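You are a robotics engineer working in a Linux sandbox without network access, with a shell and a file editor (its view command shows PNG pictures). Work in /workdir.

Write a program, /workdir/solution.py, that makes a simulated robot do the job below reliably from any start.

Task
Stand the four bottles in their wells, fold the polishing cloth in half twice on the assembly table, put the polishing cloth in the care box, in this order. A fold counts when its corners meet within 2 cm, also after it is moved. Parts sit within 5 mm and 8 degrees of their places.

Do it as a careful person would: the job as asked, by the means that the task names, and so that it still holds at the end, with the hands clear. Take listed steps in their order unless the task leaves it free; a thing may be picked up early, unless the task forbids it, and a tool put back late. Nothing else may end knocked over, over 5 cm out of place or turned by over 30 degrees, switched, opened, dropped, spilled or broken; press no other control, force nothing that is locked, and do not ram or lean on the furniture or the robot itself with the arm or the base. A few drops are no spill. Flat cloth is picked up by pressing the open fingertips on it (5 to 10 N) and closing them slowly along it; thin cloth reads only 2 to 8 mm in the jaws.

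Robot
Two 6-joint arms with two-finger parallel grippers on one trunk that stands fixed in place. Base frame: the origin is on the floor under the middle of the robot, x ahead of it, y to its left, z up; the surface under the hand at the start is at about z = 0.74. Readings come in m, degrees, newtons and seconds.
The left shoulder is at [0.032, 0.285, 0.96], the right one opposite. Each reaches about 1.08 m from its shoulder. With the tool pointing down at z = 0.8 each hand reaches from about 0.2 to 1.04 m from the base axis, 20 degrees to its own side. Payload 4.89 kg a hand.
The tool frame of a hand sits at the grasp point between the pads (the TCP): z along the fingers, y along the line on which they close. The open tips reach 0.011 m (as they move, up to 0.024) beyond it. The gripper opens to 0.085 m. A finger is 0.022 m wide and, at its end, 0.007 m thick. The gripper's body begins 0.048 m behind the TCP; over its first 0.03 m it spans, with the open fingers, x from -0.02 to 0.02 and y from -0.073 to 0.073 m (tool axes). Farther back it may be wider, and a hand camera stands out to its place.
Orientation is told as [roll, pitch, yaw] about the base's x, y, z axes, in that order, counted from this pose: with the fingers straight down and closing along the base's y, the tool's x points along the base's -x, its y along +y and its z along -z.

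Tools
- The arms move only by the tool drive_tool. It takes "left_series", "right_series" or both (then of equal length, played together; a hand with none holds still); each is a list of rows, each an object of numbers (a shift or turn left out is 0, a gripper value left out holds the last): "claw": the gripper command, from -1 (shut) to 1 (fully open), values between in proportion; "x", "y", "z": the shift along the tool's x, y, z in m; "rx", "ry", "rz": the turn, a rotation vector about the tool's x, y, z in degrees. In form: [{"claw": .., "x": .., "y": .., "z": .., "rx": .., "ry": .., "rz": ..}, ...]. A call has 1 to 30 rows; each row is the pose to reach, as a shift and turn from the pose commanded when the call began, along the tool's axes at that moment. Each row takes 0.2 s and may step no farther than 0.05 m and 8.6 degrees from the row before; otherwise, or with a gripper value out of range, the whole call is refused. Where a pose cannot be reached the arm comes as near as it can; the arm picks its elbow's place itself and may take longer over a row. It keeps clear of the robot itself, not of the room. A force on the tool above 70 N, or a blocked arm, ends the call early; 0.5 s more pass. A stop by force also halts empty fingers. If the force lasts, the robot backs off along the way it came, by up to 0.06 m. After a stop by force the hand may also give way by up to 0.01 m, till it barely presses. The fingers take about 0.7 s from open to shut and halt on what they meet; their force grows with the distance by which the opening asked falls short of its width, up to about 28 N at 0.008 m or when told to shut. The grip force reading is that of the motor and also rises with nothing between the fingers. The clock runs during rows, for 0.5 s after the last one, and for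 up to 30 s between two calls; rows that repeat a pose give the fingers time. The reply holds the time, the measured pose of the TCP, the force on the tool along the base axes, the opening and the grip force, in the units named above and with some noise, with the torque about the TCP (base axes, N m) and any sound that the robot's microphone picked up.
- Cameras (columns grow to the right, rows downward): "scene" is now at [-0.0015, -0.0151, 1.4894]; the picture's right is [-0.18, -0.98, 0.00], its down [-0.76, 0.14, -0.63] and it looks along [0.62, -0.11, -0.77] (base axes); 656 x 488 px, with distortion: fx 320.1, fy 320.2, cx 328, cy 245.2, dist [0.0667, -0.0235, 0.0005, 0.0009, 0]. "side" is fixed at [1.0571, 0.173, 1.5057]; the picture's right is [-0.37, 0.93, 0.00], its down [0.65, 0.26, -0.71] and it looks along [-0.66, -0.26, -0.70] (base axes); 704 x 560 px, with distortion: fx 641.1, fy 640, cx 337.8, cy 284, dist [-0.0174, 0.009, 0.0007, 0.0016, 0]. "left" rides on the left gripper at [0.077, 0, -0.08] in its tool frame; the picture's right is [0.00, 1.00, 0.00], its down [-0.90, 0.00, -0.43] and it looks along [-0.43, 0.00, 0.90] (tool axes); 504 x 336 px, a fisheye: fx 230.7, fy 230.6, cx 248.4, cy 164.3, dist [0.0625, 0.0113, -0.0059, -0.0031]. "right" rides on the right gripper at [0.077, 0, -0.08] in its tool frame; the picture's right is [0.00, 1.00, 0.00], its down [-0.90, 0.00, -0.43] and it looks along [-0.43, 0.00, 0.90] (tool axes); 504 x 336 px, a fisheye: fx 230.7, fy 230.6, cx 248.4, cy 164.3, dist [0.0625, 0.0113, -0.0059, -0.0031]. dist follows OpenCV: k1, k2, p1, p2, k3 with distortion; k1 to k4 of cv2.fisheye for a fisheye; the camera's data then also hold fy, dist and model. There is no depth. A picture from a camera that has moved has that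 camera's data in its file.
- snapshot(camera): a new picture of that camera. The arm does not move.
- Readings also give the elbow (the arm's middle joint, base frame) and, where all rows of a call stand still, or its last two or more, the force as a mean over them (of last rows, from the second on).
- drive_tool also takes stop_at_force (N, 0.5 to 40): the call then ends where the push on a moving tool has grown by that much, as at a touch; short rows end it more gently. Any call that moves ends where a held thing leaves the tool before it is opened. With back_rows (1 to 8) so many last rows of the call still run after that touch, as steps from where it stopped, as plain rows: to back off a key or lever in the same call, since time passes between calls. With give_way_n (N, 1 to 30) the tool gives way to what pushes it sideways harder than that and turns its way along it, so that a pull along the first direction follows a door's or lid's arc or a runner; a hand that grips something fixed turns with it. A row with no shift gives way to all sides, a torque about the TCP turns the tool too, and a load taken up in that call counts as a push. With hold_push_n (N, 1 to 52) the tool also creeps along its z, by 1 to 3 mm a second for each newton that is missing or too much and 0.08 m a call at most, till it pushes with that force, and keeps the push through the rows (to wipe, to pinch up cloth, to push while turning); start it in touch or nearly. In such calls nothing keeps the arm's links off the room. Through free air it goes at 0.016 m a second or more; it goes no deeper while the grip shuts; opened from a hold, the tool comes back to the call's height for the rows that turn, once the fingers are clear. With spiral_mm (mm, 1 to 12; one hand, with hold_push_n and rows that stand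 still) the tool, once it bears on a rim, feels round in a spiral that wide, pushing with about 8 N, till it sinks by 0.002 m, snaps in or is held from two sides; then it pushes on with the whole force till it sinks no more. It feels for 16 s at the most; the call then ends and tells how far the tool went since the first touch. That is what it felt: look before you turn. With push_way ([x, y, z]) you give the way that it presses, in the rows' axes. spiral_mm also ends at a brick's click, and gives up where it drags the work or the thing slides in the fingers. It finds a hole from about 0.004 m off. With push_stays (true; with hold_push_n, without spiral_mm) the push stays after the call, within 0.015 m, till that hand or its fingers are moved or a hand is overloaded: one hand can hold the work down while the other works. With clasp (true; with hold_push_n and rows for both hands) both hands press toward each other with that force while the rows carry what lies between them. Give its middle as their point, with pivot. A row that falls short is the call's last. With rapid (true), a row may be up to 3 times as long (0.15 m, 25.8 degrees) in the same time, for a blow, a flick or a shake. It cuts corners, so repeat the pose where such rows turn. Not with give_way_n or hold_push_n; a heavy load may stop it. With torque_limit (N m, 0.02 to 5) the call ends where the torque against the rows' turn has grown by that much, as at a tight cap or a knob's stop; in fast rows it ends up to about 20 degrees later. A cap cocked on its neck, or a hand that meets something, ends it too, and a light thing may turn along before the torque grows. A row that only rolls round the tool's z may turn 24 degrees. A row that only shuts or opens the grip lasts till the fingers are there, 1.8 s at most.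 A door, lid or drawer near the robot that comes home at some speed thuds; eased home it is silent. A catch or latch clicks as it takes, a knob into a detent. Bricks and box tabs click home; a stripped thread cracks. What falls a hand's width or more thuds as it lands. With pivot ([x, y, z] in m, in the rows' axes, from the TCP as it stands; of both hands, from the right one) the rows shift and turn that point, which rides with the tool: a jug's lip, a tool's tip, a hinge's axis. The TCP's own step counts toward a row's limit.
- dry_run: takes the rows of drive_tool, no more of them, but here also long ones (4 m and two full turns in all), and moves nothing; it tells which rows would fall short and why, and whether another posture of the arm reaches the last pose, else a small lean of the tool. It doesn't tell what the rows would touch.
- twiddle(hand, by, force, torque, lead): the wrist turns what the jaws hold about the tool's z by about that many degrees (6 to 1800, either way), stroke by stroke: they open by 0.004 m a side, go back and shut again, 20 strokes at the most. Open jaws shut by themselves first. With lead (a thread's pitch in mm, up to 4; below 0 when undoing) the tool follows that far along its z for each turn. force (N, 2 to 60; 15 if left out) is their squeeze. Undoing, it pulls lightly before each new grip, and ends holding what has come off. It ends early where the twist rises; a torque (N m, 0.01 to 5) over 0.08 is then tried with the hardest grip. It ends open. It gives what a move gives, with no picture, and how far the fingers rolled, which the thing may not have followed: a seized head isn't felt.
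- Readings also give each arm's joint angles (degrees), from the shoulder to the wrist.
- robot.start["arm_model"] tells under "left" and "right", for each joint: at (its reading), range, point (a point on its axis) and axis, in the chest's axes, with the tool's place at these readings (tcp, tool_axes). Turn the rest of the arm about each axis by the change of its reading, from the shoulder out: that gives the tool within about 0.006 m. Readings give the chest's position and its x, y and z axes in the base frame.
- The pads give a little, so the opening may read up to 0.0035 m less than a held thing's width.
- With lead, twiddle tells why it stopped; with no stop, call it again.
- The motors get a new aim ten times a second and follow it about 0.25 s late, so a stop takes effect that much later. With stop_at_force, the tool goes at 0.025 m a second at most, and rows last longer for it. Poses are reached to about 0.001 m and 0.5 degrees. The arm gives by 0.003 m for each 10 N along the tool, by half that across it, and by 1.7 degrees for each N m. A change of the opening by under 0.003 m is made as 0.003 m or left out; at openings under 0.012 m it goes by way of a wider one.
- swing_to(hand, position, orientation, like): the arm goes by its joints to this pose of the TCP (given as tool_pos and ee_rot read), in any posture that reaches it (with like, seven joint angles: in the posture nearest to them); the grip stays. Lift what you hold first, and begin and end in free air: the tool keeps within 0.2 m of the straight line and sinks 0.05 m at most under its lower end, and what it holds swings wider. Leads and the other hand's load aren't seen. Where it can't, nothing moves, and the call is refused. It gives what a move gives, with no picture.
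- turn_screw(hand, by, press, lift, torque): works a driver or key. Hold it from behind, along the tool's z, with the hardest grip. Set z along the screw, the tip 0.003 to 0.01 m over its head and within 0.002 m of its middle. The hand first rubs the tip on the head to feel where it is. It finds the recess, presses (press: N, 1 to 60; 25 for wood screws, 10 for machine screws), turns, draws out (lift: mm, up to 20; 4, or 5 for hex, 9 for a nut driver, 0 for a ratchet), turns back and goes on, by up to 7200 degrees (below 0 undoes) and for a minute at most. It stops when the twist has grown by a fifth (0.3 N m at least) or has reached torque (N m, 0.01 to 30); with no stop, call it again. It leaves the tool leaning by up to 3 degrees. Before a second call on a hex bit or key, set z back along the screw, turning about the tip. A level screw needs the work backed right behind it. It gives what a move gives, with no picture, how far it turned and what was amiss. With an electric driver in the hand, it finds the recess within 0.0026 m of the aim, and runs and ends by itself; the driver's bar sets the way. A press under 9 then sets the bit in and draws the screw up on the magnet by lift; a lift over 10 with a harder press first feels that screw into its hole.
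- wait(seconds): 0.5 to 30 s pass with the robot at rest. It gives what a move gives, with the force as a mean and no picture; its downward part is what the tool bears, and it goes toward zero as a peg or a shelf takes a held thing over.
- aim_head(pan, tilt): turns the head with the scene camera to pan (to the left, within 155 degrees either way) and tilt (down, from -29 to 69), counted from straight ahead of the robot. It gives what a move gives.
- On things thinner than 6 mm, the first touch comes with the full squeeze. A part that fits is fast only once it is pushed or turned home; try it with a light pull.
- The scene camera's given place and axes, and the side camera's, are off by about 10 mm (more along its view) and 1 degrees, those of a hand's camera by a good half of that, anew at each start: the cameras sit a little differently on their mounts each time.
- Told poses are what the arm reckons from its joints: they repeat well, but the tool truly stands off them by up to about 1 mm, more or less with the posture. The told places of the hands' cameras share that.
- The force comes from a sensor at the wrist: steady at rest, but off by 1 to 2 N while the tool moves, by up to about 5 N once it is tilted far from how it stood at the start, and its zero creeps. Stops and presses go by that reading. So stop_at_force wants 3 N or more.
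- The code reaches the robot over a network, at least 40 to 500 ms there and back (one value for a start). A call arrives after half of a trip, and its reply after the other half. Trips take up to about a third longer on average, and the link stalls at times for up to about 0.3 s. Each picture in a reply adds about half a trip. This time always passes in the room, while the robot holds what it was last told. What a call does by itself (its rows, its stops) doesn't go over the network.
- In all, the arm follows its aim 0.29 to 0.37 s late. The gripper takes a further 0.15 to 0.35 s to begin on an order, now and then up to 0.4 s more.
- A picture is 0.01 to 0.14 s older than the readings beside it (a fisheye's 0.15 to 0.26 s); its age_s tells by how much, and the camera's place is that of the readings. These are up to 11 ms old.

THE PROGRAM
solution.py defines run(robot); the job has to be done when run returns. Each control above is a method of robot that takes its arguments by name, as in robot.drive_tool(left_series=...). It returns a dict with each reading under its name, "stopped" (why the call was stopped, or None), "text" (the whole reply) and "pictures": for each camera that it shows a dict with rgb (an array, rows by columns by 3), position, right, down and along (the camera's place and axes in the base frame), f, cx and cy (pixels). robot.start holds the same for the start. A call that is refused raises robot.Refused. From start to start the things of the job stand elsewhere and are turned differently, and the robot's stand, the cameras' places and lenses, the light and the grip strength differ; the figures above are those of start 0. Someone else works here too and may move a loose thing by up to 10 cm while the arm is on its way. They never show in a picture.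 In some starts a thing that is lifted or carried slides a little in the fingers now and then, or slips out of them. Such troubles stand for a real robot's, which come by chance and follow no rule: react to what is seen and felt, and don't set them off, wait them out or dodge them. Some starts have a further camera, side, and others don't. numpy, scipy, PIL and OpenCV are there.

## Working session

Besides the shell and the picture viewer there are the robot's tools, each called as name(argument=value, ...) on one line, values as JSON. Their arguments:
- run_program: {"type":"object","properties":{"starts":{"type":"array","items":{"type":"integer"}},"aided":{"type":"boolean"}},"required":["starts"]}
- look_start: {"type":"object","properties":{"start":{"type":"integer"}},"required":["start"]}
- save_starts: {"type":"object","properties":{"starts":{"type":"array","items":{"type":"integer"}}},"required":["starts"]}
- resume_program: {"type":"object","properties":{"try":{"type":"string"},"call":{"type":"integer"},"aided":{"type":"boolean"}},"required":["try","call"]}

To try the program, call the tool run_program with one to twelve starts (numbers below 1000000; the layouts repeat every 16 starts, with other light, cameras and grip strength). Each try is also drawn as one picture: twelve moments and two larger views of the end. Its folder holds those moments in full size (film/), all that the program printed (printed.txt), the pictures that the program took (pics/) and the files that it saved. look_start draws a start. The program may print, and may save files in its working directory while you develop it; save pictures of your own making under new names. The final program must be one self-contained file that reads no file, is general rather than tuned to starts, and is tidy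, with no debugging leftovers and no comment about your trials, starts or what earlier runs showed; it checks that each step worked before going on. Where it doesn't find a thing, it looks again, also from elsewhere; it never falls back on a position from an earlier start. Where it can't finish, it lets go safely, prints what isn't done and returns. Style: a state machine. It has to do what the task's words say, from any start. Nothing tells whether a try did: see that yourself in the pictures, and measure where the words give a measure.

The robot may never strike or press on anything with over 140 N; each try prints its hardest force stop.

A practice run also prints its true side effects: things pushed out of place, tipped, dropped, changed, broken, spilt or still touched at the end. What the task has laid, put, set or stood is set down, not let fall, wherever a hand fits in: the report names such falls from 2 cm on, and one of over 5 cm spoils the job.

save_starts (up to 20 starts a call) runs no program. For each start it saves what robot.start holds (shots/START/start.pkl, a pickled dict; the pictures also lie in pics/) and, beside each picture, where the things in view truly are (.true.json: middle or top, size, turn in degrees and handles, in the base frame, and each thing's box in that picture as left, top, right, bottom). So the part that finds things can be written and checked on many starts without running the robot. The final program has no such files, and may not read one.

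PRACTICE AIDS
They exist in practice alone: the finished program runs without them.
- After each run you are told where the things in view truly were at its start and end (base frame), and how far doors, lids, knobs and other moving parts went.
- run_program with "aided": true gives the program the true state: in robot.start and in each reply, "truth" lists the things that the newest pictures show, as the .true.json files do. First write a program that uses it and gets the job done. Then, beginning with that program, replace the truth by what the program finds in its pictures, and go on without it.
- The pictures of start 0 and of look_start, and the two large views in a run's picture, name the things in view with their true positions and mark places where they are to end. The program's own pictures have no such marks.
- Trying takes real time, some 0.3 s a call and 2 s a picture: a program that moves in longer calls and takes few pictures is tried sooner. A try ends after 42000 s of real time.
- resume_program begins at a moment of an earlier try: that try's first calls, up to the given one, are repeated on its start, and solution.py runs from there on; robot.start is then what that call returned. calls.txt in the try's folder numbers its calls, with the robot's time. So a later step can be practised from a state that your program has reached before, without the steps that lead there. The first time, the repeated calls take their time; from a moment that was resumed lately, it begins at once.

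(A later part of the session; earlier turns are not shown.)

View /workdir/view/m.png

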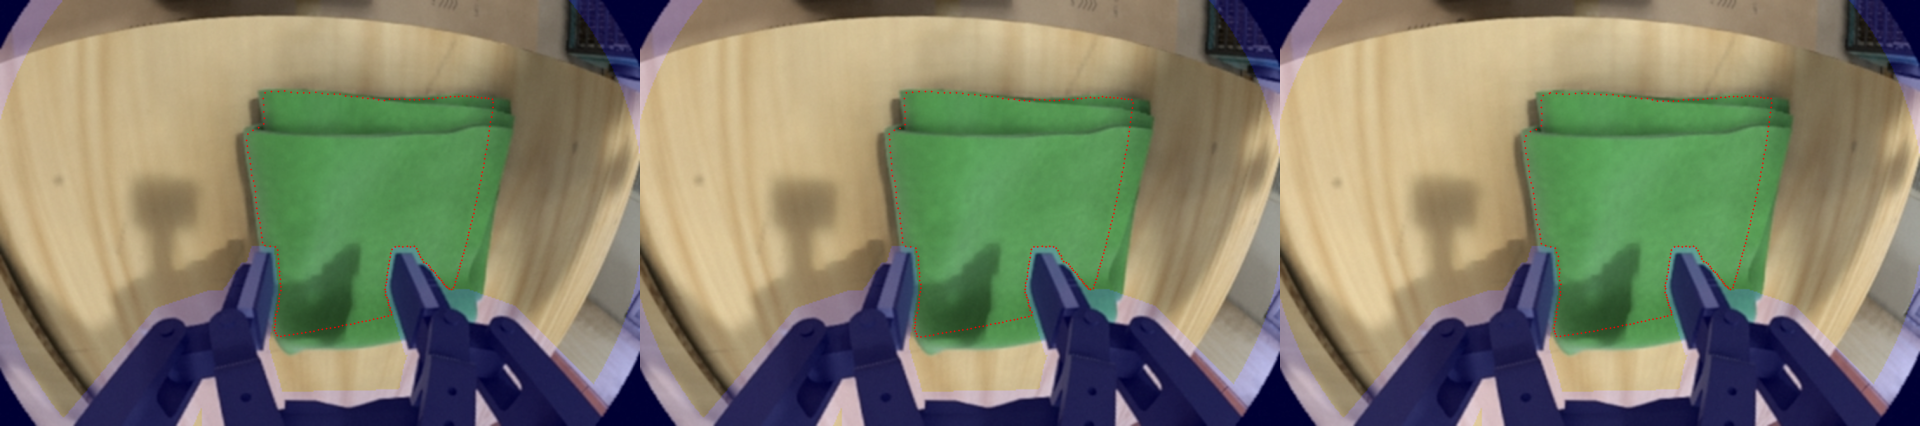

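```bash
cd /workdir; wc -l src/*.py; cat src/75_clothplan.py src/85_clothjob.py
```

```text
   157 src/10_geometry.py
   117 src/20_gripper.py
    71 src/30_shot.py
   353 src/40_bottles.py
   187 src/50_box.py
   108 src/55_cloth.py
   164 src/60_motion.py
   182 src/70_plan.py
   129 src/75_clothplan.py
   288 src/80_job.py
   333 src/85_clothjob.py
    73 src/99_run.py
  2162 total
# ---------------------------------------------------------------- planning with the cloth

AHEAD, LEFTWARD = heading(0), heading(90)
SIDES = {LEFT: LEFTWARD, RIGHT: -LEFTWARD}
TIP_OPENING = 0.046
# The hands' way as they draw the hanging cloth out: ahead of its later middle, and up.
LAYING = [(-0.235, 1.05), (-0.18, 0.975), (-0.07, 0.875), (0.06, 0.79), (0.115, 0.772)]
# The cloth's depth and width after no, one and two folds.
SHAPES = [(0.314, 0.318), (0.158, 0.32), (0.162, 0.158)]
# The leading fingertip's way in a fold: its share of the way, its height, and how far the fingers point back.
RISING = [(0.06, 0.038, 0), (0.25, 0.093, 10), (0.5, 0.117, 20)]
SINKING = [(0.75, 0.082, 32), (0.86, 0.052, 39), (0.95, 0.02, 42), (1.0, 0.0, 42)]
# Its way out from under the flap: onward, up, and how far the fingers point back.
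LEAVING = [(0.055, 0.006, 34), (0.065, 0.06, 20)]
# A fingertip's way as it draws the folded cloth off the table: outward and up. Then in the box: leftward of the middle and up.
PEELING = [(0.015, 0.04, 5), (0.05, 0.085, 30)]
STOWING = [(0.16, 0.075, 35), (0.09, 0.075, 35), (0.04, 0.07, 35), (0.0, 0.06, 30), (-0.03, 0.042, 20)]
# One hand's way as it draws the cloth out by a tip: along the way, from the middle of the folding place, and up.
DRAWING = [(-0.27, 1.22), (-0.22, 1.12), (-0.1, 0.98), (0.06, 0.84), (0.21, 0.775)]
PIN_LEAN, SINK_STEP = 10, 0.012
ALLOW = [0.013, 0.004, 0.009, -0.004, 0.0]


class Pinch:
    """How an edge of so many layers is pinched, and how it is laid down again.

    The outer fingertip comes to rest at the height pin, with a flap of cloth beyond it that falls flat."""

    def __init__(self, width, lean, inset, thickness, flap, pin, opening):
        self.width, self.lean, self.inset, self.thickness = width, lean, inset, thickness
        self.flap, self.pin, self.opening = flap, pin, opening


PINCHES = [Pinch(width=0.046, lean=5, inset=0.047, thickness=(0.0015, 0.0095), flap=0.032, pin=0.014, opening=0.05),
           Pinch(width=0.048, lean=8, inset=0.06, thickness=(0.005, 0.017), flap=0.050, pin=0.024, opening=0.06),
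           Pinch(width=0.054, lean=13, inset=0.078, thickness=(0.008, 0.03), flap=0.044, pin=0.024, opening=0.058)]


def folds_of(corners):
    """The number of folds that fits an oblong of this size; None if none does."""
    for folds, shape in enumerate(SHAPES):
        if corners is not None and np.abs(sides_of(corners) - 2 * list(shape)).max() < 0.024:
            return folds
    return None


def down_frame(camera):
    """The fingers straight down, with the camera on this side."""
    x = unit(camera * [1, 1, 0])
    return np.column_stack([x, np.cross(x, UP), -UP])


def finger_pose(point, out, camera, lean, width):
    """The pose in which the fingers close along out, with the outer one's tip at the point and, by lean, the lower."""
    along = np.cross(UP, out)
    frame = turn(along, lean) @ down_frame(along * np.sign(along @ camera))
    return point - tip_reach(width) * frame[:, 2] - width / 2 * np.sign(frame[:, 1] @ out) * frame[:, 1], frame


def edge_pose(point, out, camera, pinch):
    """The pose that presses one fingertip on the table just outside an edge, and the other on the cloth."""
    tip = at(point + 0.005 * out, TABLE + 0.007 * math.sin(math.radians(pinch.lean)) - 0.004)
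    return finger_pose(tip, out, camera, pinch.lean, pinch.width)


def tip_pose(room, arm, tip, outward):
    """The pose in which the arm pinches a tip and can then turn it outward; None if there is none."""
    spot = tip.point - 0.018 * tip.out
    floor = room.support(spot + finger_points(TIP_OPENING)[:, [1]] * np.cross(UP, tip.out))
    position = at(spot, np.nan_to_num(floor, nan=TABLE).max() + tip_reach(TIP_OPENING) - 0.001)
    for swing in (0, 10, -10, 20, -20, 30, -30):
        frame = down_frame(turn(UP, swing) @ tip.out)
        twist = arm.roll(position, frame) - arm.roll(position, down_frame(outward))
        if arm.reaches(position, frame) and arm.reaches(position + 0.1 * UP, frame, 0.004) and abs(twist) < 150 \
                and clearance(room, arm, (position + 0.006 * UP, frame), TIP_OPENING, cloth=False) > 0.002:
            return position, frame
    return None


def choose_tips(room, outline):
    """A tip for each hand: the two that are most likely to be the ends of one edge of the cloth."""
    tips, best = outline.tips()[:7], (2.2, None)
    for a in tips:
        for b in tips:
            span = np.linalg.norm(a.point - b.point)
            side = unit(a.point - b.point)
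            merit = min(a.sharpness, 1.05) + min(b.sharpness, 1.05) + 3 * span + 0.1 * side[1] + 0.02 * (a.point + b.point)[0]
            if 0.15 < span < CLOTH + 0.012 and side[1] > -0.1 and merit > best[0]:
                poses = {LEFT: tip_pose(room, LEFT, a, LEFTWARD), RIGHT: tip_pose(room, RIGHT, b, -LEFTWARD)}
                if None not in poses.values() and np.linalg.norm(poses[LEFT][0] - poses[RIGHT][0]) > 0.15:
                    best = merit, {LEFT: a, RIGHT: b}
    return best[1]


def bare_table(room):
    points = room.grid.points(TABLE)
    return room.table & (room.clutter == 0) & (room.board.off_board(points) > 0.004) & (room.box.outside(points) > 0.06)


def folding_place(room):
    """The middle of a bare part of the table where both arms reach the open cloth, in line with the box if it can be."""
    roomy = ndimage.minimum_filter(bare_table(room), int((CLOTH + 0.065) / room.grid.cell), mode="constant")
    spots = room.grid.points(0.0)[roomy]
    if not len(spots):
        raise Trouble("no room on the table to spread the cloth")
    cost = np.linalg.norm((spots - room.box.floor - CLOTH / 4 * AHEAD) * [2, 1, 0], axis=1)
    for arm, side in SIDES.items():
        cost += 10 * np.maximum(np.linalg.norm((spots + 0.16 * AHEAD + 0.11 * side - arm.base)[:, :2], axis=1) - 0.86, 0)
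    return spots[np.argmin(cost)]


def hanging_pose(arm, position, roll):
    """A pose for a hand from which the cloth hangs; the higher it is, the more its fingers point outward."""
    outward = unit((position - arm.base) * [1, 1, 0])
    return position, arm.rolled(position, unit(max(0.0, position[2] - 0.85) / 0.37 * outward - UP), roll)


def drawing_way(room, arm, roll):
    """The poses in which one hand draws the hanging cloth out near the folding place; None if there is no room."""
    place, bare = folding_place(room), ndimage.distance_transform_edt(bare_table(room)) * room.grid.cell
    options = [(np.linalg.norm(shift) + 0.15 * abs(heading(way)[0]), place + shift, heading(way))
               for shift in Grid((0, 0), 0.18, 0.03).points(0.0).reshape(-1, 3) for way in range(-180, 180, 30)]
    for _, middle, way in sorted(options, key=lambda option: option[0]):
        spots = np.array([at(middle + along * way, z) for along, z in DRAWING])
        if room.at(bare, np.vstack([spots, spots[-1] + 0.04 * way])).min() > 0.09:
            poses = [hanging_pose(arm, spot, roll) for spot in spots]
            if all(arm.reaches(*pose, spare=0.03) for pose in poses):
                return poses
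    return None
class ClothStates(BottleStates):

    def find_cloth(self):
        """Look over the whole table for the cloth."""
        rig, room = self.rig, self.room
        for looks in FIRST_LOOKS:
            self.glide(looks, OPEN)
            shots = [rig.shot(arm) for arm in looks]
            room.map_table(shots)
            room.map_cloth(shots)
            if room.cloth_middle() is not None:
                self.cloth_at = room.cloth_middle()
                return self.inspect_cloth
        raise Trouble("the cloth is not seen")

    def look_at_cloth(self):
        """Both hands look down on the cloth, each from its own side."""
        rig, room = self.rig, self.room
        for _ in range(3):
            self.glide({arm: within_reach(arm, at(self.cloth_at + 0.1 * side, 0.99), down_frame(side))
                        for arm, side in SIDES.items()}, OPEN)
            outline = Outline([rig.shot(arm) for arm in SIDES], TABLE + 0.004, self.cloth_at, 0.36, room.others(None))
            aimed, self.cloth_at = self.cloth_at, outline.middle
            if np.linalg.norm(outline.middle - aimed) < 0.04:
                break
        return outline

    def inspect_cloth(self):
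        """Judge from the cloth's outline what is to be done with it next."""
        room = self.room
        self.outline = self.look_at_cloth()
        self.corners = self.outline.oblong(AHEAD)
        folds = folds_of(self.corners)
        on_table = (room.support(self.outline.ring) == TABLE).mean() > 0.97
        if on_table and folds in (0, self.folds) and self.fold_is_true(folds):
            self.folds = folds
            return (self.first_fold, self.second_fold, self.check_box)[folds]
        return self.start_over(layered=bool(folds or self.folds))

    def start_over(self, layered):
        """The state that opens the cloth out again. Where corners lie on each other, one hand must part them first."""
        self.folds, self.lower, self.layered = 0, [], layered
        self.tries["spread"] += 1
        return self.drag_cloth if layered or self.tries["spread"] > 2 else self.spread_cloth

    def fold_is_true(self, folds):
        """Whether, by the outline, the corners just laid over meet those that were seen beneath them."""
        lower, self.lower, errors = self.lower, [], [0.0]
        for corner, toward in lower:
            offsets = self.corners - corner
            near = np.argmin(np.linalg.norm(offsets, axis=1))
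            spine = max((offsets[near - 1], offsets[(near + 1) % 4]), key=lambda offset: offset @ toward)
            errors.append(np.linalg.norm(offsets[near]))
            errors.append(2 * (spine @ toward - SHAPES[folds][folds - 1]) if folds else 0.0)
        return max(errors) < 0.03

    def pinch(self, poses, newtons):
        """Press the open fingertips down at these poses and close them. Gives what each hand then holds."""
        rig = self.rig
        idle = {arm: rig.force(arm)[2] for arm in poses}
        rig.go({arm: [(position + 0.016 * UP, frame)] for arm, (position, frame) in poses.items()})
        rig.move({arm: [pose] for arm, pose in poses.items()}, step=0.008)
        for _ in range(4):
            excess = {arm: rig.force(arm)[2] - idle[arm] - newtons for arm in poses}
            if max(map(abs, excess.values())) < 2.5:
                break
            rig.move({arm: [rig.shifted(arm, np.clip(excess[arm] / 2500, -0.002, 0.008) * UP)] for arm in poses})
        self.pinching = list(poses)
        rig.grip({arm: 0.0 for arm in poses}, lift=0.0012)
        return {arm: rig.width(arm) for arm in poses}

    def carry(self, ways, **options):
        """Move hands that hold the cloth, and check that they still do."""
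        self.rig.go(ways, **options)
        if min(self.rig.width(arm) for arm in ways) < 0.0012:
            raise Trouble("the cloth has left the fingers")

    def release(self, opening, rise=0.0):
        rig, arms = self.rig, self.pinching
        rig.grip({arm: opening for arm in arms}, lift=rise)
        self.pinching = []
        rig.go({arm: [rig.shifted(arm, 0.09 * UP)] for arm in arms})

    def pinch_tips(self, tips, outward):
        """Look at each tip from close by, then pinch it. False if the cloth no longer lies as it did."""
        rig, room = self.rig, self.room
        poses = {arm: tip_pose(room, arm, tip, outward[arm]) for arm, tip in tips.items()}
        self.glide({arm: (position + 0.075 * UP, frame) for arm, (position, frame) in poses.items()}, TIP_OPENING)
        for arm, tip in tips.items():
            floor = poses[arm][0][2] - tip_reach(TIP_OPENING)
            near = [t for t in Outline([rig.shot(arm)], floor + 0.007, tip.point, 0.15, room.others(None)).tips()
                    if np.linalg.norm(t.point - tip.point) < 0.025 and angle(t.out, tip.out) < 40]
            poses[arm] = tip_pose(room, arm, near[0], outward[arm]) if near else None
            if poses[arm] is None:
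                return False
        if min(self.pinch(poses, 4.0).values()) < 0.0012:
            raise Trouble("a tip of the cloth was missed")
        return True

    def pinch_top_layer(self, arm, tip):
        """Pinch up the top layer alone, a little way in from a tip, with a light touch."""
        rig, width = self.rig, 0.03
        frame = tip_pose(self.room, arm, tip, tip.out)[1]
        self.glide({arm: (at(tip.point - 0.035 * tip.out, TABLE + 0.06 + tip_reach(width)), frame)}, width)
        idle = rig.force(arm)[2]
        rig.move({arm: [rig.shifted(arm, -0.063 * UP)]}, step=0.004, stop_at_force=3)
        for _ in range(4):
            excess = rig.force(arm)[2] - idle - 2.0
            if abs(excess) < 0.5:
                break
            rig.move({arm: [rig.shifted(arm, np.clip(excess / 1000, -0.003, 0.003) * UP)]}, pause=1)
        self.pinching = [arm]
        rig.grip({arm: 0.0}, lift=tip_reach(0.0) - tip_reach(width))

    def spread_cloth(self):
        """Take two neighbouring corners, let the cloth hang from them, and draw it out flat on the table."""
        rig = self.rig
        tips = choose_tips(self.room, self.outline)
        if tips is None:
            return self.drag_cloth
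        if not self.pinch_tips(tips, SIDES):
            return self.inspect_cloth
        place = folding_place(self.room)
        span = np.linalg.norm(rig.told[LEFT][0] - rig.told[RIGHT][0])
        start, rise = (rig.told[LEFT][0] + rig.told[RIGHT][0]) / 2, 0.1 * UP
        hang, swing = at(place - 0.24 * AHEAD, 1.09), wrap(90 - bearing(rig.told[LEFT][0] - rig.told[RIGHT][0]))
        ways = {}
        for arm, side in SIDES.items():
            position, frame = rig.told[arm]
            twist = wrap(bearing(side) - bearing(frame[:, 0]))
            ways[arm] = [(position + rise, frame)] + [
                (start + rise + (hang - start - rise) * [s, s, math.sqrt(s)] + turn(UP, s * swing) @ (position - start) * 0.98,
                 turn(UP, s * twist) @ frame) for s in (0.25, 0.5, 0.75, 1.0)]
        self.carry(ways)
        rig.move({arm: [(hang + (CLOTH / 2 - 0.005) * side, down_frame(side))] for arm, side in SIDES.items()},
                 step=0.005, stop_at_force=3)
        span = np.linalg.norm(rig.told[LEFT][0] - rig.told[RIGHT][0])
        self.carry({arm: [(at(place + x * AHEAD + span / 2 * side, z), down_frame(side)) for x, z in LAYING]
                    for arm, side in SIDES.items()})
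        self.release(0.04, rise=0.004)
        self.cloth_at = place
        return self.inspect_cloth

    def drag_cloth(self):
        """Lift the cloth by one tip, so that it falls open, and draw it out over the folding place."""
        rig, room, middle = self.rig, self.room, self.outline.middle
        options = []
        loose = self.layered * (LEFTWARD - AHEAD)
        for tip in sorted(self.outline.tips(),
                          key=lambda tip: -tip.sharpness - 4 * np.linalg.norm(tip.point - middle) - tip.out @ loose):
            for arm in SIDES:
                pose = tip_pose(room, arm, tip, tip.out)
                way = pose and drawing_way(room, arm, arm.roll(*pose))
                if way:
                    options.append((arm, tip, way))
                    break
        if not options:
            raise Trouble("no tip of the cloth is within reach")
        arm, tip, way = options[self.tries["drag"] // 2 % len(options)]
        self.tries["drag"] += 1
        self.glide({other: PARK[other] for other in SIDES if other is not arm})
        if self.layered:
            self.pinch_top_layer(arm, tip)
        elif not self.pinch_tips({arm: tip}, {arm: tip.out}):
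            return self.inspect_cloth
        position, roll = rig.told[arm][0], arm.roll(*rig.told[arm])
        self.carry({arm: [within_reach(arm, *hanging_pose(arm, at(position, z), roll)) for z in (0.85, 1.0, way[0][0][2])]
                    + way[:1]}, pause=4)
        self.carry({arm: way[1:]})
        self.release(0.04, rise=0.004)
        self.cloth_at, self.tries["spread"] = (way[0][0] + way[-1][0]) * [0.5, 0.5, 0], 0
        return self.inspect_cloth

    def find_corner(self, arm, near, a, b, reach):
        """The outline that this hand sees, and in it the corner of the edges that face a and b, or None."""
        outline = Outline([self.rig.shot(arm)], TABLE + 0.004 + 0.003 * self.folds, near, 0.15)
        corner, blunt = outline.corner(near, unit(a + b), reach)
        if blunt > 0.022:
            return outline, None
        return outline, outline.square(corner, a, b) if self.folds else corner

    def pinch_edge(self, ends, out):
        """Pinch the edge that faces out, each arm near the corner given to it, with its camera toward that corner.

        False if the cloth no longer lies as it did."""
        rig, pinch = self.rig, PINCHES[self.folds]
        self.glide({arm: (position + 0.045 * UP, frame) for arm, (corner, side) in ends.items()
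                    for position, frame in [edge_pose(corner - pinch.inset * side, out, side, pinch)]}, pinch.width)
        poses = {}
        for arm, (corner, side) in ends.items():
            outline, corner = self.find_corner(arm, corner, out, side, 0.018)
            point = None if corner is None else outline.edge(corner - pinch.inset * side, out)
            if point is None:
                return False
            poses[arm] = edge_pose(point, out, side, pinch)
        for width in self.pinch(poses, 7.0).values():
            if not pinch.thickness[0] < width < pinch.thickness[1]:
                raise Trouble("the fingers have not all the layers of the cloth's edge")
        return True

    def lay_down(self, pins, out, lean):
        """Keep each outer fingertip on its pin's place while the other finger opens and lets the flap unfold."""
        rig, pinch = self.rig, PINCHES[self.folds]
        for _ in range(3):
            steps = {}
            for arm, (point, side) in pins.items():
                widths = [rig.width(arm), *np.linspace(max(0.013, rig.width(arm) + 0.004), pinch.opening, 7)]
                steps[arm] = [(*finger_pose(point, out, side, lean, width), asked)
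                              for width, asked in zip(widths + widths[-1:], widths[1:] + 2 * widths[-1:])]
            if not rig.play(steps):
                break
        self.pinching = []

    def fold(self, hands, toward):
        """Lay the edge that faces toward over the one opposite.

        Each hand has the corner that it carries, the corner that this is to meet, the side that they are on, and an
        allowance on its aim."""
        rig, pinch = self.rig, PINCHES[self.folds]
        if not all(arm.reaches(*edge_pose(upper - pinch.inset * side, toward, side, pinch), spare=0.002)
                   for arm, (upper, _, side, _) in hands.items()):
            return self.start_over(layered=self.folds > 0)
        if not self.pinch_edge({arm: (upper, side) for arm, (upper, _, side, _) in hands.items()}, toward):
            return self.inspect_cloth
        starts = {arm: rig.told[arm][0] for arm in hands}
        lowers = {arm: lower for arm, (_, lower, _, _) in hands.items()}

        def pin(arm):
            _, _, side, allowance = hands[arm]
            return at(lowers[arm] + pinch.flap * toward - pinch.inset * side + allowance, TABLE + pinch.pin)

        def pose(arm, point, lean):
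            return finger_pose(point, -toward, hands[arm][2], lean, rig.width(arm))

        def arc(marks, level):
            return {arm: [pose(arm, at(starts[arm] + share * (pin(arm) - starts[arm]), level + z), lean)
                          for share, z, lean in marks] for arm in hands}

        self.carry(arc(RISING, TABLE), pause=1)
        for arm, (_, lower, side, _) in hands.items():
            lowers[arm] = self.find_corner(arm, lower, -toward, side, 0.045)[1]
            if lowers[arm] is None:
                raise Trouble("the lower corner of the cloth is not seen")
        self.carry(arc(SINKING, TABLE + pinch.pin), step=SINK_STEP)
        self.lay_down({arm: (pin(arm), hands[arm][2]) for arm in hands}, -toward, SINKING[-1][2])
        rig.go({arm: [pose(arm, pin(arm) - x * toward + z * UP, lean) for x, z, lean in LEAVING] for arm in hands}, step=0.02)
        self.folds, self.tries["spread"] = self.folds + 1, 0
        self.lower = [(lower, toward) for lower in lowers.values()]
        self.cloth_at = self.cloth_at - CLOTH / 4 * toward
        return self.inspect_cloth

    def first_fold(self):
        """Both hands bring the far edge onto the near one.

        The upper layer is set a little to the left, as it will be the inner one of the second fold."""
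        near_right, far_right, far_left, near_left = self.corners
        left = unit(far_left + near_left - far_right - near_right)
        ahead = np.cross(left, UP)
        return self.fold({LEFT: (far_left, near_left, left, ALLOW[0] * left + ALLOW[1] * ahead),
                          RIGHT: (far_right, near_right, -left, ALLOW[2] * left + ALLOW[3] * ahead)}, ahead)

    def second_fold(self):
        """The left hand brings the right edge onto the left one, so that the new crease faces the box."""
        near_right, _, _, near_left = self.corners
        right = unit(near_right - near_left)
        near = np.cross(right, UP)
        self.glide({RIGHT: PARK[RIGHT]})
        return self.fold({LEFT: (near_right, near_left, near, ALLOW[4] * near)}, right)

    def check_box(self):
        """Before the cloth is taken up, see that the box and the bottles are where they were."""
        self.glide({LEFT: PARK[LEFT]})
        return self.stow_cloth if self.bottles_stand(self.look_into_box()) else self.choose_bottle

    def look_into_box(self):
        return self.look(RIGHT, self.room.box.point(-0.12, 0, 0), 1.08)

    def stow_cloth(self):
        """Pinch the middle of the last crease and draw the cloth, low and flat, over the rim onto the floor of the box."""
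        rig, box, pinch = self.rig, self.room.box, PINCHES[2]
        near_right, far_right, _, _ = self.corners
        ahead = unit(far_right - near_right)
        right = np.cross(ahead, UP)
        if not self.pinch_edge({RIGHT: (near_right, -ahead)}, right):
            return self.inspect_cloth
        start, width, (ahead_in_box, left) = rig.told[RIGHT][0], rig.width(RIGHT), box.axes.T[:2]
        middle = box.floor + (pinch.inset - CLOTH / 4 + 0.008) * ahead_in_box
        self.carry({RIGHT: [finger_pose(at(start + x * right, TABLE + z), -right, -ahead, lean, width)
                            for x, z, lean in PEELING]
                    + [finger_pose(middle + y * left + z * UP, left, -ahead_in_box, lean, width)
                       for y, z, lean in STOWING]}, step=0.03)
        pin = middle + (pinch.flap - CLOTH / 4) * left + pinch.pin * UP
        self.carry({RIGHT: [finger_pose(pin, left, -ahead_in_box, PIN_LEAN, width)]}, step=SINK_STEP)
        self.lay_down({RIGHT: (pin, -ahead_in_box)}, left, PIN_LEAN)
        rig.go({RIGHT: [rig.shifted(RIGHT, 0.09 * UP)]})
        self.cloth_at = box.floor * [1, 1, 0]
        return self.square_cloth

    def lies_in_box(self, shot):
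        """Whether the shot shows the cloth within the box, at the size that two folds give it."""
        room = self.room
        self.outline = Outline([shot], BOX_FLOOR + 0.012, self.cloth_at, 0.3, room.others(None))
        size = np.array(cv2.minAreaRect(self.outline.ring[:, :2].astype(np.float32))[1])
        return (room.box.outside(self.outline.ring).max() < 0.003 and np.abs(size - CLOTH / 2).max() < 0.025
                and self.outline.area > 0.85 * size.prod())

    def square_cloth(self):
        """Rest the shut fingers lightly on the loose corners and slide them against the box's wall, to even them."""
        rig, box = self.rig, self.room.box
        if not self.lies_in_box(self.look_into_box()):
            return self.inspect_cloth
        ring = box.local(self.outline.ring)
        left = ring[ring[:, 0] < ring[:, 0].min() + 0.05, 1].max()
        near = ring[ring[:, 1] > left - 0.05, 0].min()
        frames = [turn(box.axes[:, 1], lean) @ down_frame(-box.axes[:, 0]) for lean in (0, -10, -20)]

        def pose(y, z):
            poses = [(box.point(near + 0.04, y - 0.035, BOX_FLOOR + z) - tip_reach(0.0) * frame[:, 2], frame)
                     for frame in frames]
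            return next((pose for pose in poses if RIGHT.reaches(*pose)), poses[-1])

        self.glide({RIGHT: pose(left, 0.05)}, 0.0)
        rig.go({RIGHT: [pose(left, 0.015), pose(BOX_HALF_WIDTH + 0.009, 0.015)]}, step=0.008, pause=1)
        rig.go({RIGHT: [pose(BOX_HALF_WIDTH + 0.009, 0.1)]})
        return self.check_result

    def check_result(self):
        """See that the cloth lies folded within the box, and the bottles still stand in their wells."""
        shot = self.look_into_box()
        self.stowed = self.lies_in_box(shot)
        if not self.bottles_stand(shot):
            return self.choose_bottle
        return self.finish if self.stowed else self.inspect_cloth
```

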